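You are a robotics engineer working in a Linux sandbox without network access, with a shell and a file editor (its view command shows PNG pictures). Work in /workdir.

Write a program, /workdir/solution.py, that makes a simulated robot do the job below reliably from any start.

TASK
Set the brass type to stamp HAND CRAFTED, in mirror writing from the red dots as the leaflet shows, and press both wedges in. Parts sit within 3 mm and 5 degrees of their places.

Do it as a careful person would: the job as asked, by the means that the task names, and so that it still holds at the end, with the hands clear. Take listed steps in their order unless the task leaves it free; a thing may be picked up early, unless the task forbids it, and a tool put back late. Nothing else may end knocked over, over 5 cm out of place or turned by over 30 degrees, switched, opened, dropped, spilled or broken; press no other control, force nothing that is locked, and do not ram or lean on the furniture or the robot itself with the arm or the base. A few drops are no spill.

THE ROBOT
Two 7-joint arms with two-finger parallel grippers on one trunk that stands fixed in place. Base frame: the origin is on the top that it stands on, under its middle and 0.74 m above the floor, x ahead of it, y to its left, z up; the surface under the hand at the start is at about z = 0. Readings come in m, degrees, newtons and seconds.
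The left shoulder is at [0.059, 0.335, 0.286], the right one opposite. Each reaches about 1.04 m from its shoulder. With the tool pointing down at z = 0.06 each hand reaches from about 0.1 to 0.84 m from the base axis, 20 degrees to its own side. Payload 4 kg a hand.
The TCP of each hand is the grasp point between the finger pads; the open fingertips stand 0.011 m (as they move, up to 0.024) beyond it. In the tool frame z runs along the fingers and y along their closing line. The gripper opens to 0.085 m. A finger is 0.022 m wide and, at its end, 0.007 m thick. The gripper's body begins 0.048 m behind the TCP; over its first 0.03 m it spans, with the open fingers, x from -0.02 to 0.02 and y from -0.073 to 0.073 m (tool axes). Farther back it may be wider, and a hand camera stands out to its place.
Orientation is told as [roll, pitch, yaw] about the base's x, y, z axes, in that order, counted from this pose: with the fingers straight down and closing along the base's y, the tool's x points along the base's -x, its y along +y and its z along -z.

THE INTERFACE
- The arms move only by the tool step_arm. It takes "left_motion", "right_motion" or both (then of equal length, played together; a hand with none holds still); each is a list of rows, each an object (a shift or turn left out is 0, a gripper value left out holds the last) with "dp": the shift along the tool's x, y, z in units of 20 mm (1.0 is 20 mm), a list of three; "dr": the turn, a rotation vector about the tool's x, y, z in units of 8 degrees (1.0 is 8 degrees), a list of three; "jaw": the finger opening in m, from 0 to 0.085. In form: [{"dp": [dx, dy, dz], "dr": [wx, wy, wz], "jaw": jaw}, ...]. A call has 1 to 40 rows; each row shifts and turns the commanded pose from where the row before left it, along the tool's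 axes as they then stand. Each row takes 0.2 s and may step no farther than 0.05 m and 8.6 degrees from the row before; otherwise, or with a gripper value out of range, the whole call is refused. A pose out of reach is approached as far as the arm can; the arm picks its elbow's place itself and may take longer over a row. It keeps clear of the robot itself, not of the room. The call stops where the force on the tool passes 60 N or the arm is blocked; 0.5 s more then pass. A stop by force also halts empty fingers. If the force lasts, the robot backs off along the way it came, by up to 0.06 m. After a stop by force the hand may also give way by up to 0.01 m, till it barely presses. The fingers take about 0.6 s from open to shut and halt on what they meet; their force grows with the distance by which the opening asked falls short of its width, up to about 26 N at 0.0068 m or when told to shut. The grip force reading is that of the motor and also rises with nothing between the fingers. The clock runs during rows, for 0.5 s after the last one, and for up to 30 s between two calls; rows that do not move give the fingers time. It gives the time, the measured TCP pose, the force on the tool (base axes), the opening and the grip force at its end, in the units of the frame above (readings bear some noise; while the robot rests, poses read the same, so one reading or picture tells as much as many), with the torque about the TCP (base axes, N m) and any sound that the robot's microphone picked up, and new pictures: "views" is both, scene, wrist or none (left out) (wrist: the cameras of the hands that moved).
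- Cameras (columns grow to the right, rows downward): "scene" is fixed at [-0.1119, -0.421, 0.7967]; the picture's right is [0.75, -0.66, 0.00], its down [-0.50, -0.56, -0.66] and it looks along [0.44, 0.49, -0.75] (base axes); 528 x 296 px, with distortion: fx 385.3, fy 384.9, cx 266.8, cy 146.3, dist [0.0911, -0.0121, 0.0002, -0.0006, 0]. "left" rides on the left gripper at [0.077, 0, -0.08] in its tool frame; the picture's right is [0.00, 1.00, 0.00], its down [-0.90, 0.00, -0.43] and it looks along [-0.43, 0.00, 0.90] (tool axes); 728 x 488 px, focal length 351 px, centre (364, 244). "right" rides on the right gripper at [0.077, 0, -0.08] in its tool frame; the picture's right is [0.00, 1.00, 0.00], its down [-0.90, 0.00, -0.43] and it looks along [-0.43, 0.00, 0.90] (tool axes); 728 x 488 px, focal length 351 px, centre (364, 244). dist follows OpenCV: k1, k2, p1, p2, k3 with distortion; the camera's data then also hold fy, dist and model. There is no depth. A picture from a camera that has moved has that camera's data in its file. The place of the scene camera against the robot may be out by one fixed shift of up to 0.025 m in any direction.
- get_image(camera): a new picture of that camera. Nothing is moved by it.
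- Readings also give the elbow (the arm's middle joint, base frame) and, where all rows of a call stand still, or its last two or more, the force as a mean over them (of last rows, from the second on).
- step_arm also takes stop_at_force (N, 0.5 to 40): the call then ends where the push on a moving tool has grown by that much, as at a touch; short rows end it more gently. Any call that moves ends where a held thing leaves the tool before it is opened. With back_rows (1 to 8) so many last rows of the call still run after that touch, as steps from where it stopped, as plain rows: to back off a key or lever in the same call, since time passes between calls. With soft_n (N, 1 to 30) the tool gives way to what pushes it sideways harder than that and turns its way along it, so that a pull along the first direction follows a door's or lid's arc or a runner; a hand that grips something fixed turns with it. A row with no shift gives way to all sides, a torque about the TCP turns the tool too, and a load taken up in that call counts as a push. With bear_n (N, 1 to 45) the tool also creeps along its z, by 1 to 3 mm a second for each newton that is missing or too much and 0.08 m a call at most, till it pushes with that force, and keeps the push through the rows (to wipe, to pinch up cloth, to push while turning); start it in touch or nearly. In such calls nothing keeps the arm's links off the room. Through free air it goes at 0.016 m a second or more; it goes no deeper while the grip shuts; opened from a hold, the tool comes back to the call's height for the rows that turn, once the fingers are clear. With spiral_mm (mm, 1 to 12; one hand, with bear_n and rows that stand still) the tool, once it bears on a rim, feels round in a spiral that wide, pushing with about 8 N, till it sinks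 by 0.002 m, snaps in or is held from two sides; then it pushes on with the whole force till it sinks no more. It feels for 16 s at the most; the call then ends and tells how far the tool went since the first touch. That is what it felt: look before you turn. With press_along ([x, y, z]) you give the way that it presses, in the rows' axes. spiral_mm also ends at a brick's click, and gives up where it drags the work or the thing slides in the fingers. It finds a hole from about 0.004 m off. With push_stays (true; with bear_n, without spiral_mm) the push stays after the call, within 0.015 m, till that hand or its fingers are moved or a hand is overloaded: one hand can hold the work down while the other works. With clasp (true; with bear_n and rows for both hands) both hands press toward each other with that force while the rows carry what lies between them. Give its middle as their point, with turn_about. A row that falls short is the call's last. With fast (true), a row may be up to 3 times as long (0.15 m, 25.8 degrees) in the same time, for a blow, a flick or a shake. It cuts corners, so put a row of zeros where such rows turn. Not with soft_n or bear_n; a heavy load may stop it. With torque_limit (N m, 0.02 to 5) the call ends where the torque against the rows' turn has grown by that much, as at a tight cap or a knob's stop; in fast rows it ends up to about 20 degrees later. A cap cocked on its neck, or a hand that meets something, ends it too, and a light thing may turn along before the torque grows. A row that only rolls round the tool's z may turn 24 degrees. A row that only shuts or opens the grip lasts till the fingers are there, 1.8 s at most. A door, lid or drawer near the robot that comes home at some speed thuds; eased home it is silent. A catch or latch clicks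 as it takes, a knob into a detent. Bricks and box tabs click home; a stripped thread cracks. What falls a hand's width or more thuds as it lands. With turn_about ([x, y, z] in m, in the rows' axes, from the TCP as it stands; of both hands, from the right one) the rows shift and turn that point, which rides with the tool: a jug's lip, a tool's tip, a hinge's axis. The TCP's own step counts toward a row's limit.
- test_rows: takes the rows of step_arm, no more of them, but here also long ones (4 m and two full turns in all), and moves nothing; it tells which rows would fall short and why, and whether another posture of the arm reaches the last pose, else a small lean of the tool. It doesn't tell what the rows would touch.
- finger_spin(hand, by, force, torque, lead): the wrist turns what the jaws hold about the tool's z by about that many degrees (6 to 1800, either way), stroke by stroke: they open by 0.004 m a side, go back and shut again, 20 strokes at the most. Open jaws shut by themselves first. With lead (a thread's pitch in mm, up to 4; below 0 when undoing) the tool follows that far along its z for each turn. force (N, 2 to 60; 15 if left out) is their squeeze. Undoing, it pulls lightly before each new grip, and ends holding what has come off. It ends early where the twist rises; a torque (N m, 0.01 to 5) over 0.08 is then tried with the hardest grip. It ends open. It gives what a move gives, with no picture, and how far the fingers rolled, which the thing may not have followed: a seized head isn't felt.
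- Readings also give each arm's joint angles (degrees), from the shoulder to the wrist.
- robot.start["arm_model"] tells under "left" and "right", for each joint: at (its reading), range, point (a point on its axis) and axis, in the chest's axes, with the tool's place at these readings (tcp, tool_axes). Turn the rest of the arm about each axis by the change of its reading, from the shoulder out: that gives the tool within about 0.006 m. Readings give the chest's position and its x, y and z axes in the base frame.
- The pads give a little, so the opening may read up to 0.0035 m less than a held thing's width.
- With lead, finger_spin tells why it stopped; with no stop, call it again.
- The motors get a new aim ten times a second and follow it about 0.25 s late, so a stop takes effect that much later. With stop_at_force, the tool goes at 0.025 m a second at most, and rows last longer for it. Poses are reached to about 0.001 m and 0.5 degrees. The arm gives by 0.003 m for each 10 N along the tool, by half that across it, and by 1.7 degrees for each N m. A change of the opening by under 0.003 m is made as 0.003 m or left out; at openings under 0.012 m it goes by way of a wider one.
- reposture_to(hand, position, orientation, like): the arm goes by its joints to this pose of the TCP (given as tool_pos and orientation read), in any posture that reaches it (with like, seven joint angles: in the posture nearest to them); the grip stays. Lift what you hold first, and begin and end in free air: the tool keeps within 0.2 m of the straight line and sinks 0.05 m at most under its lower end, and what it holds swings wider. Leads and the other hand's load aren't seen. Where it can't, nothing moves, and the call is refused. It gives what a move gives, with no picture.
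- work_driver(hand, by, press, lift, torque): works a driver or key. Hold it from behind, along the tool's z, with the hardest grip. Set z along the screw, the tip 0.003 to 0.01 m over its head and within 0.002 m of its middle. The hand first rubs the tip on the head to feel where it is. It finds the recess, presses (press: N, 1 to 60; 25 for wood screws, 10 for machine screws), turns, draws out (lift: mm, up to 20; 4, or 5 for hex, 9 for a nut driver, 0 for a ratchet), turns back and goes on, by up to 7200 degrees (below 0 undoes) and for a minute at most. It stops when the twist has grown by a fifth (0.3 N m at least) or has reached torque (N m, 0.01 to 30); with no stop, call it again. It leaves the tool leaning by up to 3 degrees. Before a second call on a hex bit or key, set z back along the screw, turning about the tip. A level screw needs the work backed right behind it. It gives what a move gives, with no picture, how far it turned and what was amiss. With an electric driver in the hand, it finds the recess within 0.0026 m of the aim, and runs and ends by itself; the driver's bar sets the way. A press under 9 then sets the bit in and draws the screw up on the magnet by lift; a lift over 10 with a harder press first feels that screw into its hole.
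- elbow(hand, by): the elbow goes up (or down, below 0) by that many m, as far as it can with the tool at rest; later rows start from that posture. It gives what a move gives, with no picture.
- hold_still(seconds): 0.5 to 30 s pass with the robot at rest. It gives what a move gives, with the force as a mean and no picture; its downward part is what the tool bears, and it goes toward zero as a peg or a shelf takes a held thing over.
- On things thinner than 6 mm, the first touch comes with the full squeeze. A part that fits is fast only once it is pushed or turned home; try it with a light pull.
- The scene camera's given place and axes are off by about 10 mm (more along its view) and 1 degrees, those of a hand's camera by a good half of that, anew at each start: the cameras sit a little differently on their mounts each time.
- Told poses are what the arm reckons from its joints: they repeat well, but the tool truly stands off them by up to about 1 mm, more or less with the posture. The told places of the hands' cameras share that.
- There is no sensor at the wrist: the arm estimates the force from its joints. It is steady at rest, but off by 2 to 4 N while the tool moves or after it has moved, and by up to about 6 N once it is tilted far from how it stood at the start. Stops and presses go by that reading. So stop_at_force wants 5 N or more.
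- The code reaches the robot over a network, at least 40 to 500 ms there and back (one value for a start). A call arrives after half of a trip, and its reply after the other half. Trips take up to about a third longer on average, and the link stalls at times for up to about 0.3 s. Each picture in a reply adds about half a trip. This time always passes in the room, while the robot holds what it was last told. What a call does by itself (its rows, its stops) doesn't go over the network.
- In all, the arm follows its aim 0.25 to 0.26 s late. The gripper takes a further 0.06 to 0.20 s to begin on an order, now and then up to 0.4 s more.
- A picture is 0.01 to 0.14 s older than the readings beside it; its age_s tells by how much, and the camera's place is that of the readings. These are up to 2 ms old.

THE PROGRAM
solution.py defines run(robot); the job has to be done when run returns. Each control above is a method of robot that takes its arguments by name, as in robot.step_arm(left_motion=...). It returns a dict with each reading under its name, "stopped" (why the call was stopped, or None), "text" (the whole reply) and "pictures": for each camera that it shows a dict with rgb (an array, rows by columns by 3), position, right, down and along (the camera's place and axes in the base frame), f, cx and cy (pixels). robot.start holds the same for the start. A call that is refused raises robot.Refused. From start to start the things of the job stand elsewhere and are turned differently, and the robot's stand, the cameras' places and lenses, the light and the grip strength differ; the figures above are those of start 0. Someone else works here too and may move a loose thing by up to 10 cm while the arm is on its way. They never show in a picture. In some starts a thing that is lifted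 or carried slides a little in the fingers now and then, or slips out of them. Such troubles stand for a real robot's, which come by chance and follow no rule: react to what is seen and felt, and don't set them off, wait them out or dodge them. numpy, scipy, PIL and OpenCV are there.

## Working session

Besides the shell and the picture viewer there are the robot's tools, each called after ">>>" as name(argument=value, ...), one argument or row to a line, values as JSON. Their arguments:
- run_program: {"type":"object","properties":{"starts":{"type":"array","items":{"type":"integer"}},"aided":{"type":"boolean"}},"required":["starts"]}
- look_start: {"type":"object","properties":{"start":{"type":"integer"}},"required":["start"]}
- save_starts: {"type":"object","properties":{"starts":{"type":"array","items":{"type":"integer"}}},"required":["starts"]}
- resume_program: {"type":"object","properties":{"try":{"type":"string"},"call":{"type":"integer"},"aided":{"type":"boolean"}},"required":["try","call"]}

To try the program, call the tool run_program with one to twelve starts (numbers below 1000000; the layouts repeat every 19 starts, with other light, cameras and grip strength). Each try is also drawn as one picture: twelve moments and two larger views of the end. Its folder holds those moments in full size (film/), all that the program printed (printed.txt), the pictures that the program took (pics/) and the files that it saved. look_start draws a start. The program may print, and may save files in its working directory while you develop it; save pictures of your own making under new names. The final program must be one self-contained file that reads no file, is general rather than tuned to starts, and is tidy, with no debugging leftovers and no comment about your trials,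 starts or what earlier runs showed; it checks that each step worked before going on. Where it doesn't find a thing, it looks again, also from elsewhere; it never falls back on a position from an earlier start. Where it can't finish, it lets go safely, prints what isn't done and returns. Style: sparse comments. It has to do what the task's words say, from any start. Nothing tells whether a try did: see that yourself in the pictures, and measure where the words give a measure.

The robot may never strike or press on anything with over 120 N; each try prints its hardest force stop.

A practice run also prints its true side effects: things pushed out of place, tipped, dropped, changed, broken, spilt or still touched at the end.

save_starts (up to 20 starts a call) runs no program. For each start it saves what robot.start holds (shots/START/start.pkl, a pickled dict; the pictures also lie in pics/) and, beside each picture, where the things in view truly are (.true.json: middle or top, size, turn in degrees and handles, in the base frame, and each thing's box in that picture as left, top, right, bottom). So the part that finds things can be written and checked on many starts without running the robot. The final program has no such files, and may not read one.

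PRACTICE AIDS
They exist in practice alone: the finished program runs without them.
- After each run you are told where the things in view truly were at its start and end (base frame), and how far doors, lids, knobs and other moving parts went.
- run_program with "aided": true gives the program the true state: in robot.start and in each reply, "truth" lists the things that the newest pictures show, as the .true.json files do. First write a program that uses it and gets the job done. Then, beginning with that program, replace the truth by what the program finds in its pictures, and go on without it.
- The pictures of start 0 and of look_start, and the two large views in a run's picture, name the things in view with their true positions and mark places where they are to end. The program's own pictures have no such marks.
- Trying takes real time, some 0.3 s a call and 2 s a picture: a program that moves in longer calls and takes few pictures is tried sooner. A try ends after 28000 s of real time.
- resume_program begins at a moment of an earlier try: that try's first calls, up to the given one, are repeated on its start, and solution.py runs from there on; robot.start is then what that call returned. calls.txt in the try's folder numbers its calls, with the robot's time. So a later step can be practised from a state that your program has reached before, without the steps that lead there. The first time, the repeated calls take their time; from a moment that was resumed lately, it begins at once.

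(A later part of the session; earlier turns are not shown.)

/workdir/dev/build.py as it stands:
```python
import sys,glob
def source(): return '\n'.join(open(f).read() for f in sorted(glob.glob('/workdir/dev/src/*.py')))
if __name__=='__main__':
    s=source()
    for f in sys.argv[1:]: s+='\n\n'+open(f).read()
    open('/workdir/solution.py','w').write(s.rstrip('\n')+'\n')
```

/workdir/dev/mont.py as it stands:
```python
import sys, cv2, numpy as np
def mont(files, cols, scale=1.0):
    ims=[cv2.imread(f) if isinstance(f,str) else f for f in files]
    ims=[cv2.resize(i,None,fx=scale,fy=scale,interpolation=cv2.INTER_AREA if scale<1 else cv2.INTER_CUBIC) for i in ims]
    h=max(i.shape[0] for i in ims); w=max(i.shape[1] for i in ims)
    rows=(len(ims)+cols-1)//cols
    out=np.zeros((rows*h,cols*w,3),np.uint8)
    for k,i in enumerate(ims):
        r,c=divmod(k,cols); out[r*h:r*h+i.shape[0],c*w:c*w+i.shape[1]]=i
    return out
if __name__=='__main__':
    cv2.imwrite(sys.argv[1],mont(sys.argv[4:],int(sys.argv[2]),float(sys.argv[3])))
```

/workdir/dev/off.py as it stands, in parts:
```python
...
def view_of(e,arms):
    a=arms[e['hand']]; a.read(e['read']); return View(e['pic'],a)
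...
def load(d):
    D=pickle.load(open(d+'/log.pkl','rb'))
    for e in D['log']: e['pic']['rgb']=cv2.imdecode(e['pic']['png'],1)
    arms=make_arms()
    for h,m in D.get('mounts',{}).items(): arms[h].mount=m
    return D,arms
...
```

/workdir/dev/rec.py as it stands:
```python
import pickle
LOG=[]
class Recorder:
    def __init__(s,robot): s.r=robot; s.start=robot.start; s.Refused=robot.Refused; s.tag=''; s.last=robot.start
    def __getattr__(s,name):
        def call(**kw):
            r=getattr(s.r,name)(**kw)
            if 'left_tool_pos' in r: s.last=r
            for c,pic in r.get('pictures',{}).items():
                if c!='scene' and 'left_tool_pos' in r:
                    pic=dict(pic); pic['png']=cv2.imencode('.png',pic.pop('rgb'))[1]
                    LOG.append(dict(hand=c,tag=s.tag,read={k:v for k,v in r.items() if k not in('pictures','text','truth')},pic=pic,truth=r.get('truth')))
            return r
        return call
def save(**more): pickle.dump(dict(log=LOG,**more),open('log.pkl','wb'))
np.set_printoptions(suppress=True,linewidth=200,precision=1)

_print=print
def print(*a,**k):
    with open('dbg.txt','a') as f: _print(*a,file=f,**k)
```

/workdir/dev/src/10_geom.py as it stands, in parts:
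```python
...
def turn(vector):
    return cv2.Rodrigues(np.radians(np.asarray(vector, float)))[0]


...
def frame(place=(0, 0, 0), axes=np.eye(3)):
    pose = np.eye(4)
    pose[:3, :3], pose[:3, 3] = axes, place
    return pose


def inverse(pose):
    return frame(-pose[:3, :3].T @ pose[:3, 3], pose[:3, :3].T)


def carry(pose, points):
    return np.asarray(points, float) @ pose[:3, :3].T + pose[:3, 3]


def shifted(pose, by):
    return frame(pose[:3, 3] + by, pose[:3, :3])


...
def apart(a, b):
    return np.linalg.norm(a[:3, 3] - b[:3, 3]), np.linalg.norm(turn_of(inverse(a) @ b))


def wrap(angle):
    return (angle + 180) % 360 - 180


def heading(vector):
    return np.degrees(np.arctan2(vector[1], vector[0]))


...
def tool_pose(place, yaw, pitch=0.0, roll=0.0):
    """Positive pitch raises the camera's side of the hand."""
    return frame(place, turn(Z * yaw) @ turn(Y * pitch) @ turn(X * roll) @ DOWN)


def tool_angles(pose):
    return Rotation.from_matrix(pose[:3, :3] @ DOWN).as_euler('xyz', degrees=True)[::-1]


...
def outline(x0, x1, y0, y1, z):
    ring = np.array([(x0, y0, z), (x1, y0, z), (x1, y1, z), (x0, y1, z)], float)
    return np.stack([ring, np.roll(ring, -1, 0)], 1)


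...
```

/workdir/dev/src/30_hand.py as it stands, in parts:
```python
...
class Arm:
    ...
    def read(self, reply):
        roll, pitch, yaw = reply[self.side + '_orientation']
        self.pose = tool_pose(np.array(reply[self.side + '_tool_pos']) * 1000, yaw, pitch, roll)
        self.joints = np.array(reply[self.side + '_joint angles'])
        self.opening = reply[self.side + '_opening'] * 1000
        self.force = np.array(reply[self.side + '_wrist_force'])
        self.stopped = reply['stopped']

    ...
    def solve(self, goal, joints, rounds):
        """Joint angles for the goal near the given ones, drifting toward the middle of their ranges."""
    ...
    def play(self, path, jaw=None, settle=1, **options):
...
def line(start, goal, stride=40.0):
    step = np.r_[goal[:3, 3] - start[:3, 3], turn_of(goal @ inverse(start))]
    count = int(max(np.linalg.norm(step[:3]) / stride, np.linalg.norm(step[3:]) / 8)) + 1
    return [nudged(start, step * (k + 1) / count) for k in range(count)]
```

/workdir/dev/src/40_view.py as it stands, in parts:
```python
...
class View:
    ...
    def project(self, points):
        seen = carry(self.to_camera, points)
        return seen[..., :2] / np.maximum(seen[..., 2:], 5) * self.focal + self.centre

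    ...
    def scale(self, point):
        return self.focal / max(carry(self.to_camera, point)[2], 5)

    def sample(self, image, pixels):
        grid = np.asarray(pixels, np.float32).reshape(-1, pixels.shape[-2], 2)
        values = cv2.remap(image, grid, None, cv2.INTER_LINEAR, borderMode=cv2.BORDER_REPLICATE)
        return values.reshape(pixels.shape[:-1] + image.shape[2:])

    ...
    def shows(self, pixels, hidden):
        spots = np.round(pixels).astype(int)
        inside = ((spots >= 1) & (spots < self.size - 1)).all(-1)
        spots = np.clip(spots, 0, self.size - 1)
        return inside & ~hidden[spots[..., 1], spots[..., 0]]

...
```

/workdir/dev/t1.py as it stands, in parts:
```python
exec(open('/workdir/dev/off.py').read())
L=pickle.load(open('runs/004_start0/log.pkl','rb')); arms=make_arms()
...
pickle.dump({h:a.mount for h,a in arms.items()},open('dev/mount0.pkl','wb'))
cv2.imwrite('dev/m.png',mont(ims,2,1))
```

```bash
cd /workdir; cat > dev/x_null.py <<'E'
def nat(arm,goal,swivel=0):
    best=None
    az=heading(goal[:2,3]-arm.base)
    for q3 in (swivel,):
        q=np.array([-az+q3,25,q3,110,0,50,wrap(180+az-tool_angles(goal)[0])],float)
        for _ in range(20): q,pv,m=arm.solve(goal,q,2)
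    return q
def repost(robot,arm,goal,sw=0):
    q=nat(arm,goal,sw)
    yaw,pitch,roll=tool_angles(goal); t=robot.last['time']
    try:
        r=robot.reposture_to(hand=arm.side,position=(goal[:3,3]/1000).tolist(),orientation=[roll,pitch,yaw],like=q.tolist())
    except robot.Refused as e:
        print('refused',e,q); return
    q0=arm.joints; arm.read(r); arm.aim=goal
    print('REPOST dt %.1f'%(r['time']-t),'dq',np.abs(arm.joints-q0).max(),'want',q,'got',arm.joints,np.array(apart(arm.pose,goal)),r['stopped'])
DATA=[]
def run(robot):
    robot=Recorder(robot)
    L,R=Arm(robot,'left'),Arm(robot,'right')
    repost(robot,R,tool_pose((330,-380,200),-90))
    def do(tag,path,settle=1):
        q0=L.joints; a=L.aim; r=L.play(path,settle=settle); DATA.append((tag,q0,a,path,settle,L.joints,L.pose))
        print(tag,L.joints,np.array(r['left_elbow'])*1000,np.array(apart(L.pose,L.aim)),L.stopped)
    for p,yaw,sw in (((300,60,150),0,0),((300,60,150),70,0),((300,60,150),135,0),((300,60,150),135,25),((300,60,150),200,0),((300,60,150),270,0),((380,330,150),90,0)):
        g=tool_pose(p,yaw); repost(robot,L,g,sw)
        do('zero',[],10)
        do('tiny',[shifted(g,Z*0.1*k) for k in range(1,11)])
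        do('down1',[shifted(g,-Z*40)]); do('up1',[g])
        do('down10',line(g,shifted(g,-Z*40),4.1)); do('up10',line(shifted(g,-Z*40),g,4.1))
        g2=frame(p,turn(Z*20)@g[:3,:3]); do('yaw+20',line(g,g2)); do('yaw-20',line(g2,g))
        g2=shifted(g,-Y*80); do('y-80',line(g,g2)); do('y+80',line(g2,g))
    save(data=DATA)
E
python3 dev/build.py dev/rec.py dev/x_null.py
```

```text
(no output)
```

>>> run_program(
  starts=[0],
  aided=true,
)

```text
start 0: the program ran to its end; ended at 166 s after 78 calls; force stops 0; side effects: none; picture: runs/009_start0/film.png
truly, at the start (base frame, m): diamond type block middle [0.368, 0.219, 0.023], turned 14.0 degrees; letter h type block middle [0.402, -0.299, 0.023], turned 125.0 degrees; letter a type block middle [0.249, 0.121, 0.023], turned -37.0 degrees; letter n type block middle [0.147, -0.12, 0.011], turned 15.0 degrees; letter d type block middle [0.331, 0.107, 0.023], turned -108.0 degrees; diamond type block middle [0.382, 0.294, 0.023], turned 57.0 degrees; letter c type block middle [0.244, 0.208, 0.023], turned -143.0 degrees; letter r type block middle [0.218, -0.097, 0.023], turned 29.0 degrees; letter a type block middle [0.397, -0.166, 0.023], turned 79.0 degrees; letter f type block middle [0.393, -0.243, 0.023], turned -130.0 degrees; letter t type block middle [0.248, -0.139, 0.023], turned 146.0 degrees; letter e type block middle [0.165, -0.03, 0.011], turned 175.0 degrees; letter d type block middle [0.249, 0.05, 0.023], turned -86.0 degrees; locking wedge middle [0.335, -0.227, 0.018], turned -170.0 degrees; locking wedge middle [0.155, -0.169, 0.006], turned -73.0 degrees; type leaflet middle [0.616, -0.04, 0.133], turned -92.0 degrees
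truly, at the end (base frame, m): diamond type block middle [0.368, 0.219, 0.023], turned 14.0 degrees; letter h type block middle [0.402, -0.299, 0.023], turned 125.0 degrees; letter a type block middle [0.249, 0.121, 0.023], turned -37.0 degrees; letter n type block middle [0.147, -0.12, 0.011], turned 15.0 degrees; letter d type block middle [0.331, 0.107, 0.023], turned -108.0 degrees; diamond type block middle [0.382, 0.294, 0.023], turned 57.0 degrees; letter c type block middle [0.244, 0.208, 0.023], turned -143.0 degrees; letter r type block middle [0.218, -0.097, 0.023], turned 29.0 degrees; letter t type block middle [0.248, -0.139, 0.023], turned 146.0 degrees; letter e type block middle [0.165, -0.03, 0.011], turned 175.0 degrees; letter d type block middle [0.249, 0.05, 0.023], turned -86.0 degrees; locking wedge middle [0.155, -0.169, 0.006], turned -73.0 degrees; letter b type block middle [0.29, 0.232, 0.023], turned -90.0 degrees; duster middle [0.345, 0.486, 0.019], its own corners [[0.279, 0.417, 0.002], [0.244, 0.501, 0.011], [0.419, 0.488, 0.001], [0.38, 0.401, 0.001]], 24% lying open; leather coin purse middle [0.355, 0.646, 0.008], turned -4.0 degrees; balm tin middle [0.225, 0.646, 0.008], turned -85.0 degrees
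```

```bash
cd /workdir; cat runs/009_start0/dbg.txt | sed 's/  */ /g'
```

```text
REPOST dt 3.0 dq 44.80000000000001 want [-41.5 5.7 -32.9 123.8 3.9 51.5 96.2] got [-43. 5.8 -34.5 123.8 4.1 51.4 96.1] [0.3 0.1] None
REPOST dt 3.2 dq 54.4 want [ 48.1 19.5 -0.1 115.8 0.1 44.8 131.8] got [ 48.4 19.3 0.3 116. 0. 44.6 131.7] [0.5 0.2] None
zero [ 48.4 19.3 0.2 116. 0. 44.6 131.7] [156. 230. 683.] [0.5 0.2] None
tiny [ 48.4 19.2 0.2 115.9 0. 44.8 131.7] [156. 230. 683.] [0.4 0.2] None
down1 [ 47.9 24. -0.4 119. 0.4 36.9 131.3] [179. 206. 670.2] [0.5 0.2] None
up1 [ 47.4 19.3 -1.1 116. 0.7 44.5 131. ] [158.1 230.8 683. ] [0.4 0.2] None
down10 [ 48.4 24. 0.2 119. 0. 36.9 131.7] [178.2 206. 669.8] [0.2 0.2] None
up10 [ 47.9 19.4 -0.5 115.9 0.3 44.5 131.4] [158. 230. 682.9] [0.4 0.2] None
yaw+20 [ 51. 19.4 3.5 115.9 -1.5 44.7 113.4] [152.2 224.2 682.8] [0.6 0.1] None
yaw-20 [ 48.2 19.3 0. 115.9 0.2 44.7 131.7] [157. 230. 683.1] [0.5 0.2] None
y-80 [ 54.4 26.2 -1.7 104.3 1.2 49.5 123.4] [172.9 181.8 663. ] [0.6 0.2] None
y+80 [ 47.9 19.3 -0.4 116. 0.3 44.5 131.5] [156.9 231. 682.9] [0.4 0.2] None
REPOST dt 4.3 dq 70.1 want [ 48.1 19.4 -0.1 115.8 0.1 44.8 61.8] got [ 47.5 19.6 -1. 115.6 0.6 45. 61.4] [0.2 0.4] None
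zero [ 47.5 19.6 -1. 115.6 0.6 45.1 61.4] [158.8 229.8 682. ] [0.2 0.4] None
tiny [ 47.5 19.5 -1. 115.5 0.6 45.3 61.4] [159. 229.9 683. ] [0.2 0.4] None
down1 [ 47.4 24.1 -1.1 118.6 1. 37.4 60.6] [180.1 206.8 669.9] [0.2 0.3] None
up1 [ 47. 19.5 -1.7 115.7 1. 44.8 60.6] [159. 231. 683.1] [0.2 0.2] None
down10 [ 46.9 24.2 -1.8 118.7 1.5 37.3 60.1] [181. 208.1 669.7] [0.1 0.3] None
up10 [ 46.3 19.5 -2.4 115.7 1.3 44.9 60.2] [161.1 231.9 683. ] [0.3 0.2] None
yaw+20 [ 49.6 19.5 1.8 115.7 -0.8 45. 42.6] [155. 225.7 682. ] [0.6 0.2] None
yaw-20 [ 45.5 19.6 -3.4 115.7 1.8 44.8 60. ] [162.1 233.1 682.1] [0.6 0.1] None
y-80 [ 53.6 26.3 -2.7 104.1 1.8 49.8 52.8] [175. 183.1 663. ] [0.8 0.2] None
y+80 [ 45.8 19.4 -3.1 115.8 1.6 44.8 60. ] [161.1 233.8 683.1] [0.5 0.1] None
REPOST dt 4.0 dq 63.2 want [ 48.1 19.4 -0.1 115.8 0.1 44.7 -3.2] got [ 47.2 19.5 -1. 115.8 0.2 44.8 -3.2] [0.2 0.2] None
zero [ 47.2 19.5 -1. 115.8 0.3 44.8 -3.2] [158.9 231.1 683.1] [0.4 0.3] None
tiny [ 47.2 19.4 -1. 115.7 0.3 44.9 -3.2] [158.9 231.1 683.1] [0.4 0.3] None
down1 [ 47.2 24.1 -1.1 118.7 0.5 37.2 -3.4] [180.9 207.8 670. ] [0.5 0.3] None
up1 [ 46.9 19.4 -1.4 115.8 0.4 44.7 -3.3] [158.9 232.1 682.9] [0.1 0.3] None
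down10 [ 46.9 24.1 -1.4 118.8 0.7 37.2 -3.6] [181. 208. 670.] [0.6 0.3] None
up10 [ 46.7 19.5 -1.8 115.7 0.6 44.8 -3.6] [160.1 232. 683. ] [0.6 0.3] None
yaw+20 [ 50.1 19.4 2.7 115.9 -1.6 44.7 -21.3] [153.8 226. 682.8] [0.4 0.2] None
yaw-20 [ 46.2 19.5 -2.2 115.7 0.8 44.8 -3.9] [161. 231.9 682. ] [0.4 0.2] None
y-80 [ 53.2 26.3 -3. 104.1 1.5 49.6 -11.9] [176.1 184. 663.1] [1. 0.1] None
y+80 [ 45.6 19.5 -3. 115.8 1.1 44.6 -4.3] [162. 234. 682.9] [0.2 0.2] None
REPOST dt 1.7 dq 23.3 want [ 64.4 19.8 20.8 116.4 -9.7 45.4 7.2] got [ 64.1 19.7 20.3 116.5 -9.5 45.2 6.7] [0.4 0.1] None
zero [ 64.1 19.7 20.3 116.5 -9.4 45.2 6.7] [128.1 203.1 680.9] [0.4 0.1] None
tiny [ 64.1 19.6 20.3 116.4 -9.4 45.4 6.6] [127.8 204. 682.1] [0.6 0.1] None
down1 [ 62. 24.3 18.2 119.5 -12.1 37.7 9.2] [147.1 178.1 668. ] [0.4 0.1] None
up1 [ 63.5 19.6 19.6 116.6 -9.1 45. 6.4] [129.2 205.1 682. ] [0.7 0.2] None
down10 [ 61.5 24.3 17.5 119.5 -11.6 37.7 8.7] [148.1 179. 669.2] [0.2 0.1] None
up10 [ 62.8 19.5 18.8 116.5 -8.7 45.1 6. ] [130. 206. 681.9] [0.5 0.2] None
yaw+20 [ 67.7 20.1 25.2 116.7 -11.8 45.6 -10.5] [121. 196.2 680.1] [0.6 0.1] None
yaw-20 [ 63.5 19.7 19.6 116.5 -9.1 45.2 6.6] [128.9 203.8 681. ] [0.2 0.1] None
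y-80 [ 69.2 26.7 19.1 104.8 -10.9 50.3 0.1] [132.9 154.1 661.2] [1. 0.1] None
y+80 [ 63.4 19.7 19.6 116.5 -9.1 45.1 6.6] [129. 203.9 681. ] [0.4 0.1] None
REPOST dt 4.5 dq 74.3 want [ 48.1 19.4 -0.1 115.8 0.1 44.7 -68.2] got [ 48.1 19.4 0.2 115.8 -0.3 44.9 -67.7] [0.4 0.1] None
zero [ 48.1 19.4 0.2 115.8 -0.3 44.9 -67.7] [156.8 229. 683. ] [0.3 0.1] None
tiny [ 48.1 19.3 0.2 115.7 -0.3 45.1 -67.7] [157. 230.3 683.1] [0.4 0.1] None
down1 [ 48.1 24.1 0.2 118.7 -0.3 37.3 -67.6] [179.2 206. 670.1] [0.4 0.2] None
up1 [ 48.2 19.4 0.2 115.8 -0.3 44.8 -67.7] [156.8 230. 683. ] [0.3 0.1] None
down10 [ 48.1 24.1 0.2 118.8 -0.3 37.2 -67.6] [178.9 206. 670.1] [0.3 0.2] None
up10 [ 48.1 19.4 0.2 115.8 -0.3 44.8 -67.6] [157. 229. 683.] [0.6 0.1] None
yaw+20 [ 51.9 19.3 4.9 116. -2.6 44.8 -85.3] [151. 223.1 683. ] [0.4 0.2] None
yaw-20 [ 48.1 19.5 0.1 115.7 -0.3 44.8 -67.8] [158.2 229. 682.1] [0.3 0.2] None
y-80 [ 55. 26.2 -0.4 104.2 0.1 49.6 -75.4] [170.8 181. 663.1] [0.4 0.1] None
y+80 [ 48. 19.4 0. 115.8 -0.3 44.7 -67.7] [157.9 230. 682.9] [0.5 0.2] None
REPOST dt 4.3 dq 69.3 want [ 48.1 19.4 -0.1 115.8 0.1 44.7 -138.2] got [ 49.9 19.3 2.3 116.1 -1. 44.5 -137. ] [0.4 0.3] None
zero [ 49.9 19.3 2.2 116.1 -1. 44.5 -136.9] [153.9 226.9 683. ] [0.5 0.3] None
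tiny [ 49.9 19.2 2.2 116. -1. 44.7 -136.9] [152.9 227. 682.9] [0.4 0.3] None
down1 [ 49.9 23.8 2.3 119.1 -1.4 36.9 -136.5] [174. 202.8 671. ] [0.6 0.2] None
up1 [ 48.6 19.2 0.5 116.1 -0.2 44.4 -137.8] [155.2 229.9 683. ] [0.6 0.3] None
down10 [ 48.8 23.9 0.7 119. -0.4 36.9 -137.6] [176.1 205.2 670. ] [0.3 0.3] None
up10 [ 49. 19.2 1. 116. -0.4 44.6 -137.6] [155. 229.1 683. ] [0.6 0.3] None
yaw+20 [ 52.9 19.2 6. 116.2 -2.7 44.6 -155.2] [148.1 221.9 683.2] [0.5 0.1] None
yaw-20 [ 49.3 19.4 1.4 116. -0.7 44.6 -137.4] [155. 227.9 682.9] [0.4 0.1] None
y-80 [ 56.3 26.1 1.2 104.5 -0.6 49.4 -144.8] [167.2 178.9 664. ] [0.8 0.1] None
y+80 [ 49.8 19.3 2.1 115.9 -1. 44.7 -137.1] [154. 227.1 683.1] [0.4 0.1] None
REPOST dt 12.2 dq 227.2 want [ -0.5 15. -0.3 122.8 0.1 42.2 90.1] got [ -0.7 15. -0.4 122.7 0. 42.4 90.1] [0.4 0.2] None
zero [ -0.7 15. -0.4 122.7 0. 42.4 90.1] [169.1 337.3 692. ] [0.4 0.2] None
tiny [ -0.7 14.9 -0.4 122.6 0. 42.6 90.1] [168.1 337. 692.1] [0.4 0.2] None
down1 [ -0.8 20.3 -0.6 125.9 0.2 34.1 89.8] [206. 336.9 681.1] [0.2 0.3] None
up1 [ -1.2 15.1 -1. 122.7 0.2 42.3 89.9] [169.2 338. 692. ] [0.3 0.2] None
down10 [ -1.2 20.3 -1.1 125.8 0.5 34.1 89.5] [205. 338.2 681.2] [0.4 0.3] None
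up10 [ -1.6 15.1 -1.5 122.7 0.4 42.4 89.6] [169. 338.1 692. ] [0.3 0.2] None
yaw+20 [ 1.6 15. 2.4 122.8 -1.1 42.4 71.7] [170. 332. 692.] [0.3 0.3] None
yaw-20 [ -2. 15.1 -2.1 122.7 0.8 42.3 89.4] [169. 339. 692.] [0.2 0.1] None
y-80 [ 9.7 16.3 -5.1 121. 2.1 42.9 73.9] [176.9 316.1 690. ] [0.5 0.1] None
y+80 [ -2.9 15.1 -3. 122.7 1. 42.3 89.2] [168.9 341.1 691.9] [0.6 0.1] None
```

```bash
cd /workdir; cat > dev/t2.py <<'E'
exec(open('/workdir/dev/off.py').read())
crops=[]; seen=set()
for d in ['runs/006_start8']+[f'runs/007_start{n}' for n in (0,3,5,6,9,12,17)]:
    D,arms=load(d)
    for e in D['log']:
        if e['tag']!='close': continue
        v=view_of(e,arms)
        for t in e['truth']:
            if t.get('tilt',0)==0 or 'leaflet' in t['name'] or not('block' in t['name'] or 'wedge' in t['name']): continue
            c=np.array(t['centre'])*1000; p=v.project(c)
            if (d,t['name'],t['tilt']) not in seen: seen.add((d,t['name'],t['tilt'])); print(d[-7:],{k:x for k,x in t.items() if k not in('box','boxes')}) if len(seen)<4 else print(t['name'][:9],t['tilt'],end='; ')
            if np.linalg.norm(p-(364,244))<110:
                im=cv2.getRectSubPix(e['pic']['rgb'],(76,76),tuple(p.astype(float)))[...,::-1]
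                im=cv2.resize(im,None,fx=2,fy=2,interpolation=cv2.INTER_CUBIC); cv2.putText(im,d[-2:]+' '+t['name'][:8],(2,12),0,0.4,(255,255,255)); crops.append(im)
print(len(crops)); cv2.imwrite('dev/m.png',mont(crops,10))
E
python3 dev/t2.py
```

```text
_start8 {'name': 'letter c type block', 'centre': [0.176, 0.241, 0.007], 'size': [0.014, 0.016, 0.022], 'yaw': 25.0, 'tilt': 90, 'foot_top_z': [0.0, 0.014]}
_start8 {'name': 'letter a type block', 'centre': [0.169, 0.129, 0.007], 'size': [0.014, 0.016, 0.022], 'yaw': 85.0, 'tilt': 90, 'foot_top_z': [0.0, 0.014]}
_start8 {'name': 'locking wedge', 'centre': [0.331, -0.219, 0.018], 'size': [0.012, 0.016, 0.021], 'yaw': 173.0, 'tilt': 90, 'foot_top_z': [0.012, 0.024]}
locking w 90; letter t  90; locking w 90; letter d  90; locking w 90; letter r  90; letter f  90; locking w 90; locking w 90; letter h  90; locking w 90; locking w 90; 37
```

View /workdir/dev/m.png

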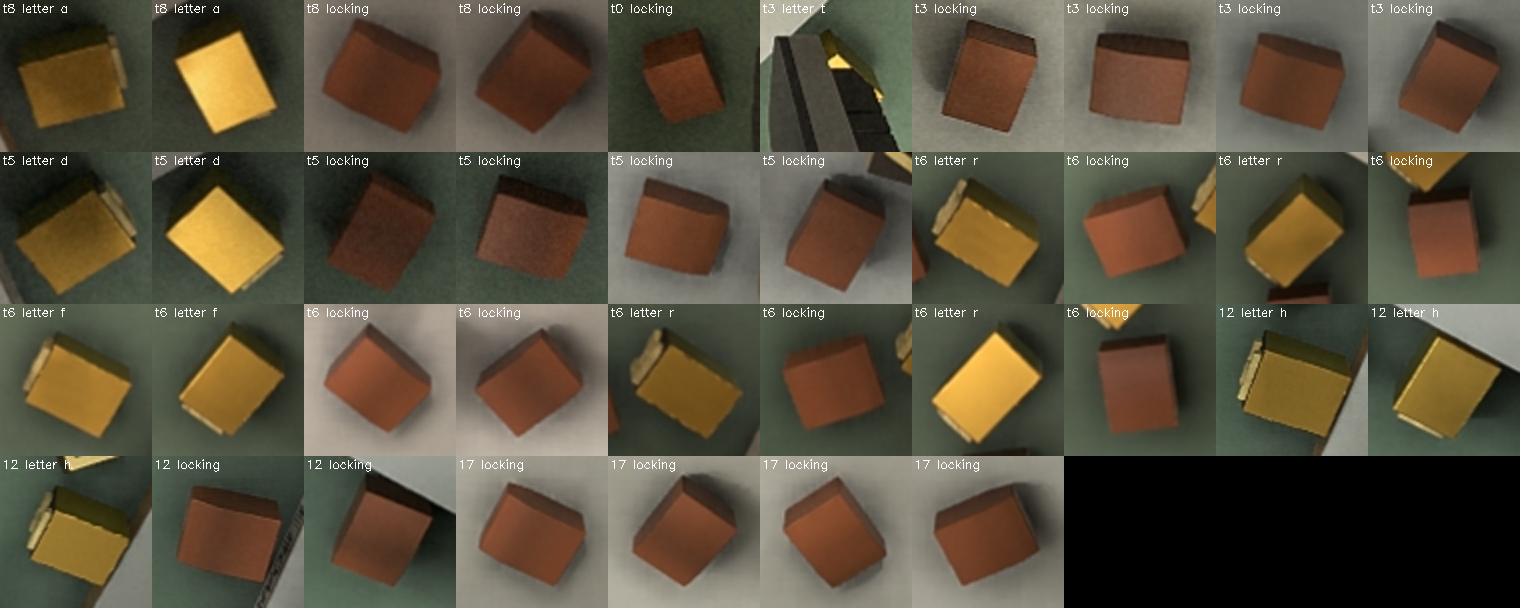

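```bash
cd /workdir; cat > dev/glyphs.py <<'E'
exec(open('/workdir/dev/off.py').read())
K=10; g=np.arange(-120,121)/K
G=np.stack(np.meshgrid(g,-g),-1)
P={}
for d in [f'runs/007_start{n}' for n in (0,3,5,6,9,12,17)]:
    D,arms=load(d)
    for e in D['log']:
        if e['tag'] not in('close','calib','survey'): continue
        v=view_of(e,arms); raw=e['pic']['rgb'].astype(np.float32)
        for t in e['truth']:
            if t.get('tilt',0)!=0 or 'block' not in t['name']: continue
            c=np.array(t['centre'])*1000; c[2]+=11
            if v.scale(c)<1.75: continue
            T=frame(c,turn(Z*t['yaw'])); pix=v.project(carry(T,np.dstack([G,0*G[...,0]])))
            if not v.shows(pix[::20,::20],v.fingers).all(): continue
            im=cv2.remap(raw,pix.astype(np.float32),None,cv2.INTER_CUBIC)
            im/=np.percentile(im[60:180,60:180,0],90)
            P.setdefault(t['name'].split()[-3],[]).append((im,v.scale(c),carry(inverse(T),v.eye)))
out=[];A={}
for k,L in sorted(P.items()):
    ims=[x[0] for x in L]; ref=ims[0]; sh=np.zeros((len(ims),2))
    for it in range(3):
        for i,im in enumerate(ims):
            r=cv2.matchTemplate(im[...,2].copy(),ref[50:191,60:181,2].copy(),cv2.TM_CCOEFF_NORMED); _,mx,_,loc=cv2.minMaxLoc(r[25:76,35:86]); sh[i]=np.array(loc)-25
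        sh-=np.median(sh,0)
        al=[cv2.warpAffine(im,np.float32([[1,0,-s[0]],[0,1,-s[1]]]),(241,241),borderMode=cv2.BORDER_REPLICATE) for im,s in zip(ims,sh)]
        w=np.array([x[1] for x in L])**6; ref=np.tensordot(w/w.sum(),np.array(al),1).astype(np.float32)
    A[k]=ref; print(k,len(L),sh.std(0)/K)
    im=np.clip(ref[...,::-1]*220,0,255).astype(np.uint8).copy(); im=cv2.resize(im,None,fx=1.2,fy=1.2)
    out.append(im)
pickle.dump(A,open('dev/glyphs.pkl','wb'))
cv2.imwrite('dev/m.png',mont(out,5))
E
python3 dev/glyphs.py; fc-list | head -20; python3 -c "import matplotlib; print(matplotlib.__file__)"
```

```text
a 54 [0.56 0.57]
b 14 [0.61 0.31]
c 9 [0.69 0.33]
d 47 [0.79 0.65]
diamond 19 [0.66 0.39]
e 21 [0.5  0.51]
f 23 [0.57 0.53]
h 12 [0.4  0.56]
n 21 [0.49 0.51]
o 15 [0.4  0.64]
p 19 [0.5  0.78]
r 21 [0.66 0.57]
t 16 [0.79 0.4 ]bash: fc-list: command not found
Traceback (most recent call last):
  File "<string>", line 1, in <module>
    import matplotlib; print(matplotlib.__file__)
    ^^^^^^^^^^^^^^^^^
ModuleNotFoundError: No module named 'matplotlib'
```

View /workdir/dev/m.png

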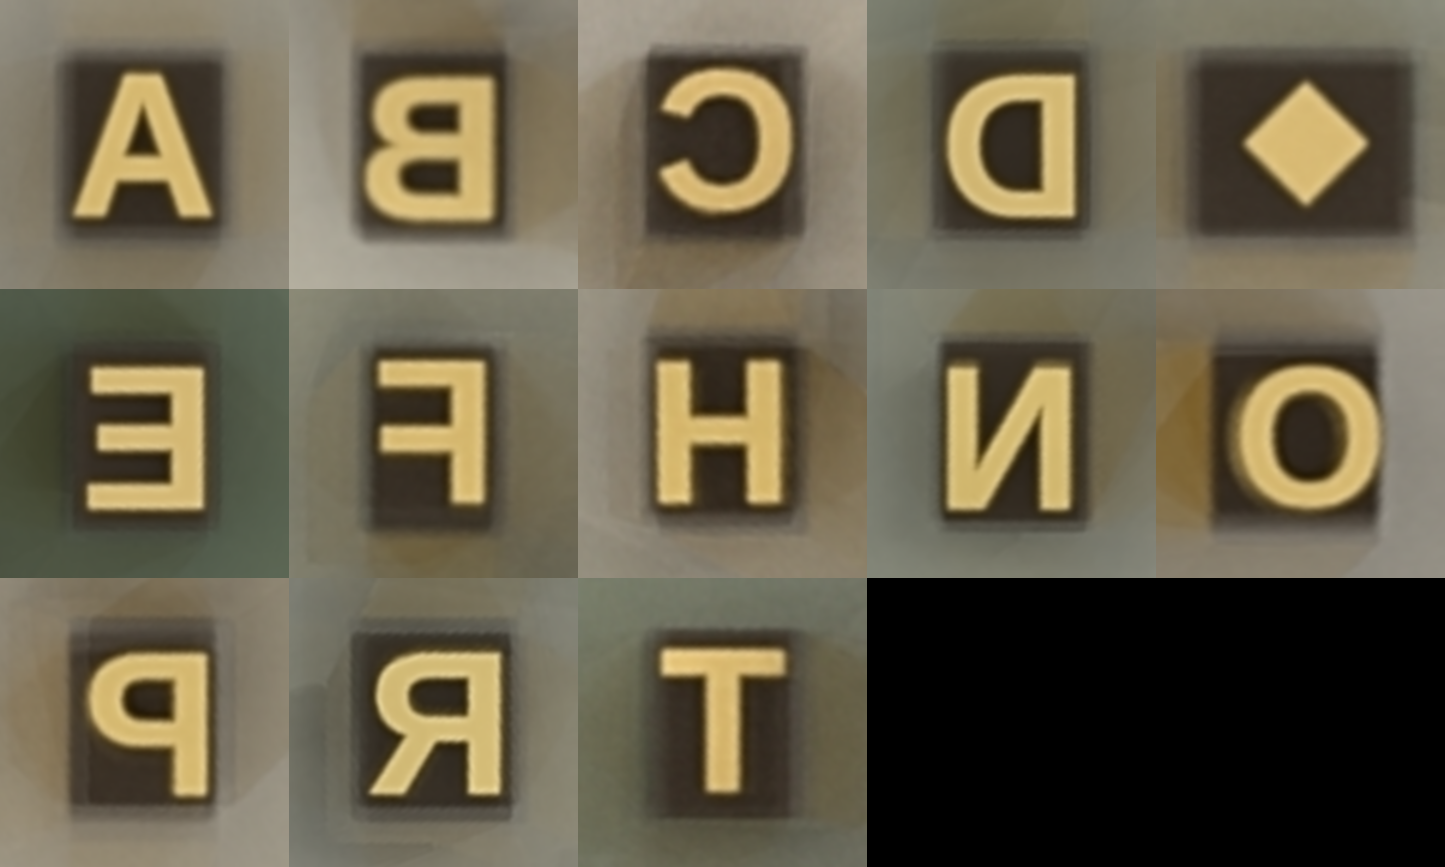

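```bash
cd /workdir; cat > dev/glyphs2.py <<'E'
exec(open('/workdir/dev/off.py').read())
from scipy.optimize import minimize
A=pickle.load(open('dev/glyphs.pkl','rb')); POLY={}; out=[]
for k,im in A.items():
    y=cv2.resize(im[...,0]-im[...,2]*0.9,None,fx=2,fy=2,interpolation=cv2.INTER_CUBIC); r=cv2.resize(im[...,0],None,fx=2,fy=2,interpolation=cv2.INTER_CUBIC)
    m=(r>0.62).astype(np.uint8); n,lab=cv2.connectedComponents(m)
    ids=[i for i in range(1,n) if (lab[160:320,160:320]==i).sum()>2000]
    m=np.isin(lab,ids).astype(np.uint8)
    if k=='o': m[:,395:]=0
    cs,_=cv2.findContours(m,cv2.RETR_CCOMP,cv2.CHAIN_APPROX_NONE)
    ys,xs=np.nonzero(m); c=np.array([(xs.min()+xs.max())/2,(ys.min()+ys.max())/2])
    print(k,'w %.2f h %.2f'%((xs.max()-xs.min()+1)/20,(ys.max()-ys.min()+1)/20),(c-240.5)/20)
    for c_ in cs:
        if len(c_)>50: print('   ',' '.join('%.1f,%.1f'%tuple(p) for p in (cv2.approxPolyDP(c_,6,True)[:,0]-c)/20*(1,-1)))
E
python3 dev/glyphs2.py; find / -iname "*.ttf" -o -iname "*.otf" 2>/dev/null | head
```

```text
a w 11.45 h 12.00 [-0.17  0.05]
    -1.5,5.8 -5.7,-5.8 -3.1,-5.8 -2.0,-3.0 1.8,-3.0 3.1,-5.8 5.7,-5.9 1.6,5.7
    0.1,3.1 1.4,-0.6 -1.1,-0.9 -1.4,-0.5
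b w 10.75 h 12.05 [-0.33  0.38]
    -3.9,5.0 -4.5,4.0 -4.7,2.6 -3.5,0.4 -4.8,-0.6 -5.3,-1.8 -5.3,-3.2 -4.8,-4.5 -3.5,-5.5 -1.9,-5.9 4.9,-5.9 5.3,-4.1 5.2,5.7 -1.3,6.0
    -2.5,-1.8 -1.0,-0.8 2.2,-0.9 2.5,-3.5 -1.7,-3.6 -2.5,-2.9
    2.5,3.5 2.5,1.7 2.1,1.3 -0.8,1.4 -1.9,2.4 -1.6,3.4 -0.9,3.8
c w 11.00 h 11.90 [ 0.3  -0.35]
    -2.4,5.7 -4.6,4.2 -5.3,2.6 -3.2,2.0 -1.3,3.7 1.3,3.5 2.6,1.7 2.6,-1.7 1.7,-3.1 0.1,-3.8 -1.8,-3.5 -3.3,-1.7 -5.2,-2.3 -5.4,-3.1 -4.3,-4.5 -2.7,-5.6 -0.1,-5.9 2.3,-5.4 4.0,-4.3 5.1,-2.5 5.5,-0.4 5.1,2.8 4.0,4.4 2.2,5.6
d w 10.65 h 11.95 [-0.03  0.12]
    -3.5,4.7 -4.8,2.8 -5.3,0.8 -5.0,-2.0 -4.2,-3.7 -3.0,-5.0 -1.1,-5.8 5.1,-5.8 5.2,5.8 -0.1,5.9
    -0.7,3.5 2.5,3.6 2.4,-3.8 -0.6,-3.6 -2.3,-1.9 -2.5,1.4 -1.9,2.7
diamond w 10.10 h 10.15 [ 0.45 -0.07]
    -0.1,5.0 -4.9,0.4 -5.0,-0.1 0.1,-5.0 4.8,-0.5 5.0,0.2
e w 9.80 h 11.95 [0.1  0.42]
    -4.4,5.9 -4.3,3.8 2.1,3.6 2.0,1.2 -3.7,1.1 -4.0,-0.7 -3.6,-1.0 2.0,-0.9 2.2,-3.4 1.8,-3.8 -4.7,-3.8 -4.8,-5.7 4.6,-5.8 4.7,5.8
f w 8.90 h 11.95 [-0.15 -0.12]
    -4.3,5.8 -4.1,3.9 1.4,3.8 1.7,3.5 1.5,0.6 -4.0,0.5 -4.2,-1.4 1.5,-1.7 1.7,-5.7 4.1,-5.9 4.3,5.8
h w 10.50 h 12.00 [-0.3 -0.1]
    4.9,5.9 2.4,5.8 2.3,1.5 -2.1,1.3 -2.5,5.7 -5.1,5.7 -5.0,-5.8 -2.4,-5.8 -2.3,-1.2 -0.5,-0.9 2.3,-1.2 2.6,-5.8 5.1,-5.8
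n w 10.30 h 12.00 [-0.2  0.4]
    -4.9,5.9 -5.0,-5.8 -1.9,-5.7 2.5,2.0 2.6,-5.7 4.9,-5.9 5.0,5.8 2.0,5.8 -2.6,-2.1 -2.6,5.7
o w 12.25 h 11.95 [0.78 0.33]
    -1.8,5.8 -4.2,4.5 -5.5,2.6 -6.1,0.2 -5.7,-2.4 -4.6,-4.0 -2.5,-5.5 -0.5,-6.0 2.4,-5.5 5.1,-3.3 6.1,-0.5 6.1,1.0 5.0,3.5 3.4,5.2 1.2,5.9
    -0.5,3.8 1.9,3.1 3.0,0.9 2.6,-2.2 1.6,-3.4 0.4,-3.8 -1.9,-3.2 -2.7,-2.1 -3.1,-0.5 -2.6,2.4 -1.6,3.5
p w 10.00 h 11.95 [0.3  0.17]
    -3.6,5.1 -5.0,2.8 -4.4,-0.1 -2.0,-1.7 2.0,-1.9 2.2,-5.7 4.7,-5.9 4.9,5.8 -1.6,5.9
    -2.0,2.9 -0.9,3.7 2.0,3.7 2.1,0.5 -1.3,0.6 -2.1,1.5
r w 10.95 h 11.90 [0.17 0.05]
    -4.0,4.8 -4.8,3.7 -5.0,1.8 -4.2,0.1 -2.6,-1.2 -5.5,-5.8 -2.6,-5.8 0.1,-1.6 2.4,-1.5 2.8,-1.8 2.8,-5.8 5.2,-5.9 5.4,5.7 -1.2,5.9
    -2.2,2.9 -1.0,3.7 2.6,3.8 2.7,0.8 -1.6,0.8 -2.2,1.6
t w 10.40 h 12.00 [ 0.  -0.2]
    -4.7,6.0 -5.2,5.3 -5.0,3.8 -1.4,3.5 -1.3,-5.7 1.1,-5.9 1.4,-4.7 1.4,3.5 5.0,3.8 5.2,5.5 4.7,5.9
```

```bash
cd /workdir; cat > dev/t2.py <<'E'
exec(open('/workdir/dev/off.py').read())
D=pickle.load(open('runs/009_start0/log.pkl','rb'))['data']
for i in range(0,len(D),10):
    e=[(d[6][:3,3]-(d[3][-1] if d[3] else d[2])[:3,3]) for d in D[i:i+10]]
    print(e[0],np.mean(e[2:],0),np.std(e[2:],0))
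out=[]
for d,k in (('runs/007_start3',7),('runs/007_start9',5),('runs/007_start6',5),('runs/007_start17',8),('runs/007_start12',5),('runs/007_start5',6)):
    D,arms=load(d); L=[e for e in D['log'] if e['hand']=='left']
    e=[e for e in L if e['tag']=='calib'][0]; v=view_of(e,arms)
    ring=carry(D['holder'],outline(-90,90,-70,70,-20).mean(1)); w=np.median(v.sample(v.rgb,v.project(np.linspace(ring,np.roll(ring,1,0),9))).reshape(-1,3),0); print(w)
    e=[e for e in L if e['tag']=='mast'] or [L[k]]; v=view_of(e[0],arms)
    c=v.rgb/(w/w.mean()); y=(c[...,0]-c[...,2])/(c[...,0]+c[...,2]+10)
    out+=[np.clip(c[...,::-1]*170/w.mean(),0,255).astype(np.uint8)]
    m=cv2.applyColorMap(np.clip(y*400+40,0,255).astype(np.uint8),cv2.COLORMAP_JET); m[v.fingers]//=2; out.append(m)
cv2.imwrite('dev/m.png',mont(out,4,0.54))
E
python3 dev/t2.py
```

```text
[0.  0.5 0. ] [-0.05  0.01 -0.11] [0.26 0.27 0.26]
[-0.1 -0.1 -0.1] [ 0.06 -0.11  0.03] [0.28 0.25 0.27]
[-0.1  0.2 -0.3] [-0.07 -0.19 -0.16] [0.14 0.41 0.21]
[-0.2 -0.3  0.1] [-0.1   0.19 -0.  ] [0.19 0.46 0.17]
[0.2 0.2 0.1] [ 0.14  0.12 -0.09] [0.11 0.32 0.13]
[ 0.3  0.2 -0.3] [-0.16  0.06 -0.02] [0.2  0.28 0.39]
[-0.3  0.2  0. ] [-0.15  0.04 -0.06] [0.12 0.22 0.23]
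[114.78 112.59 103.28]
[101.87  97.53  96.39]
[97.19 90.   85.39]
[112.75 109.18  98.58]
[98.   99.58 97.21]
[107.01 104.57 102.59]
```

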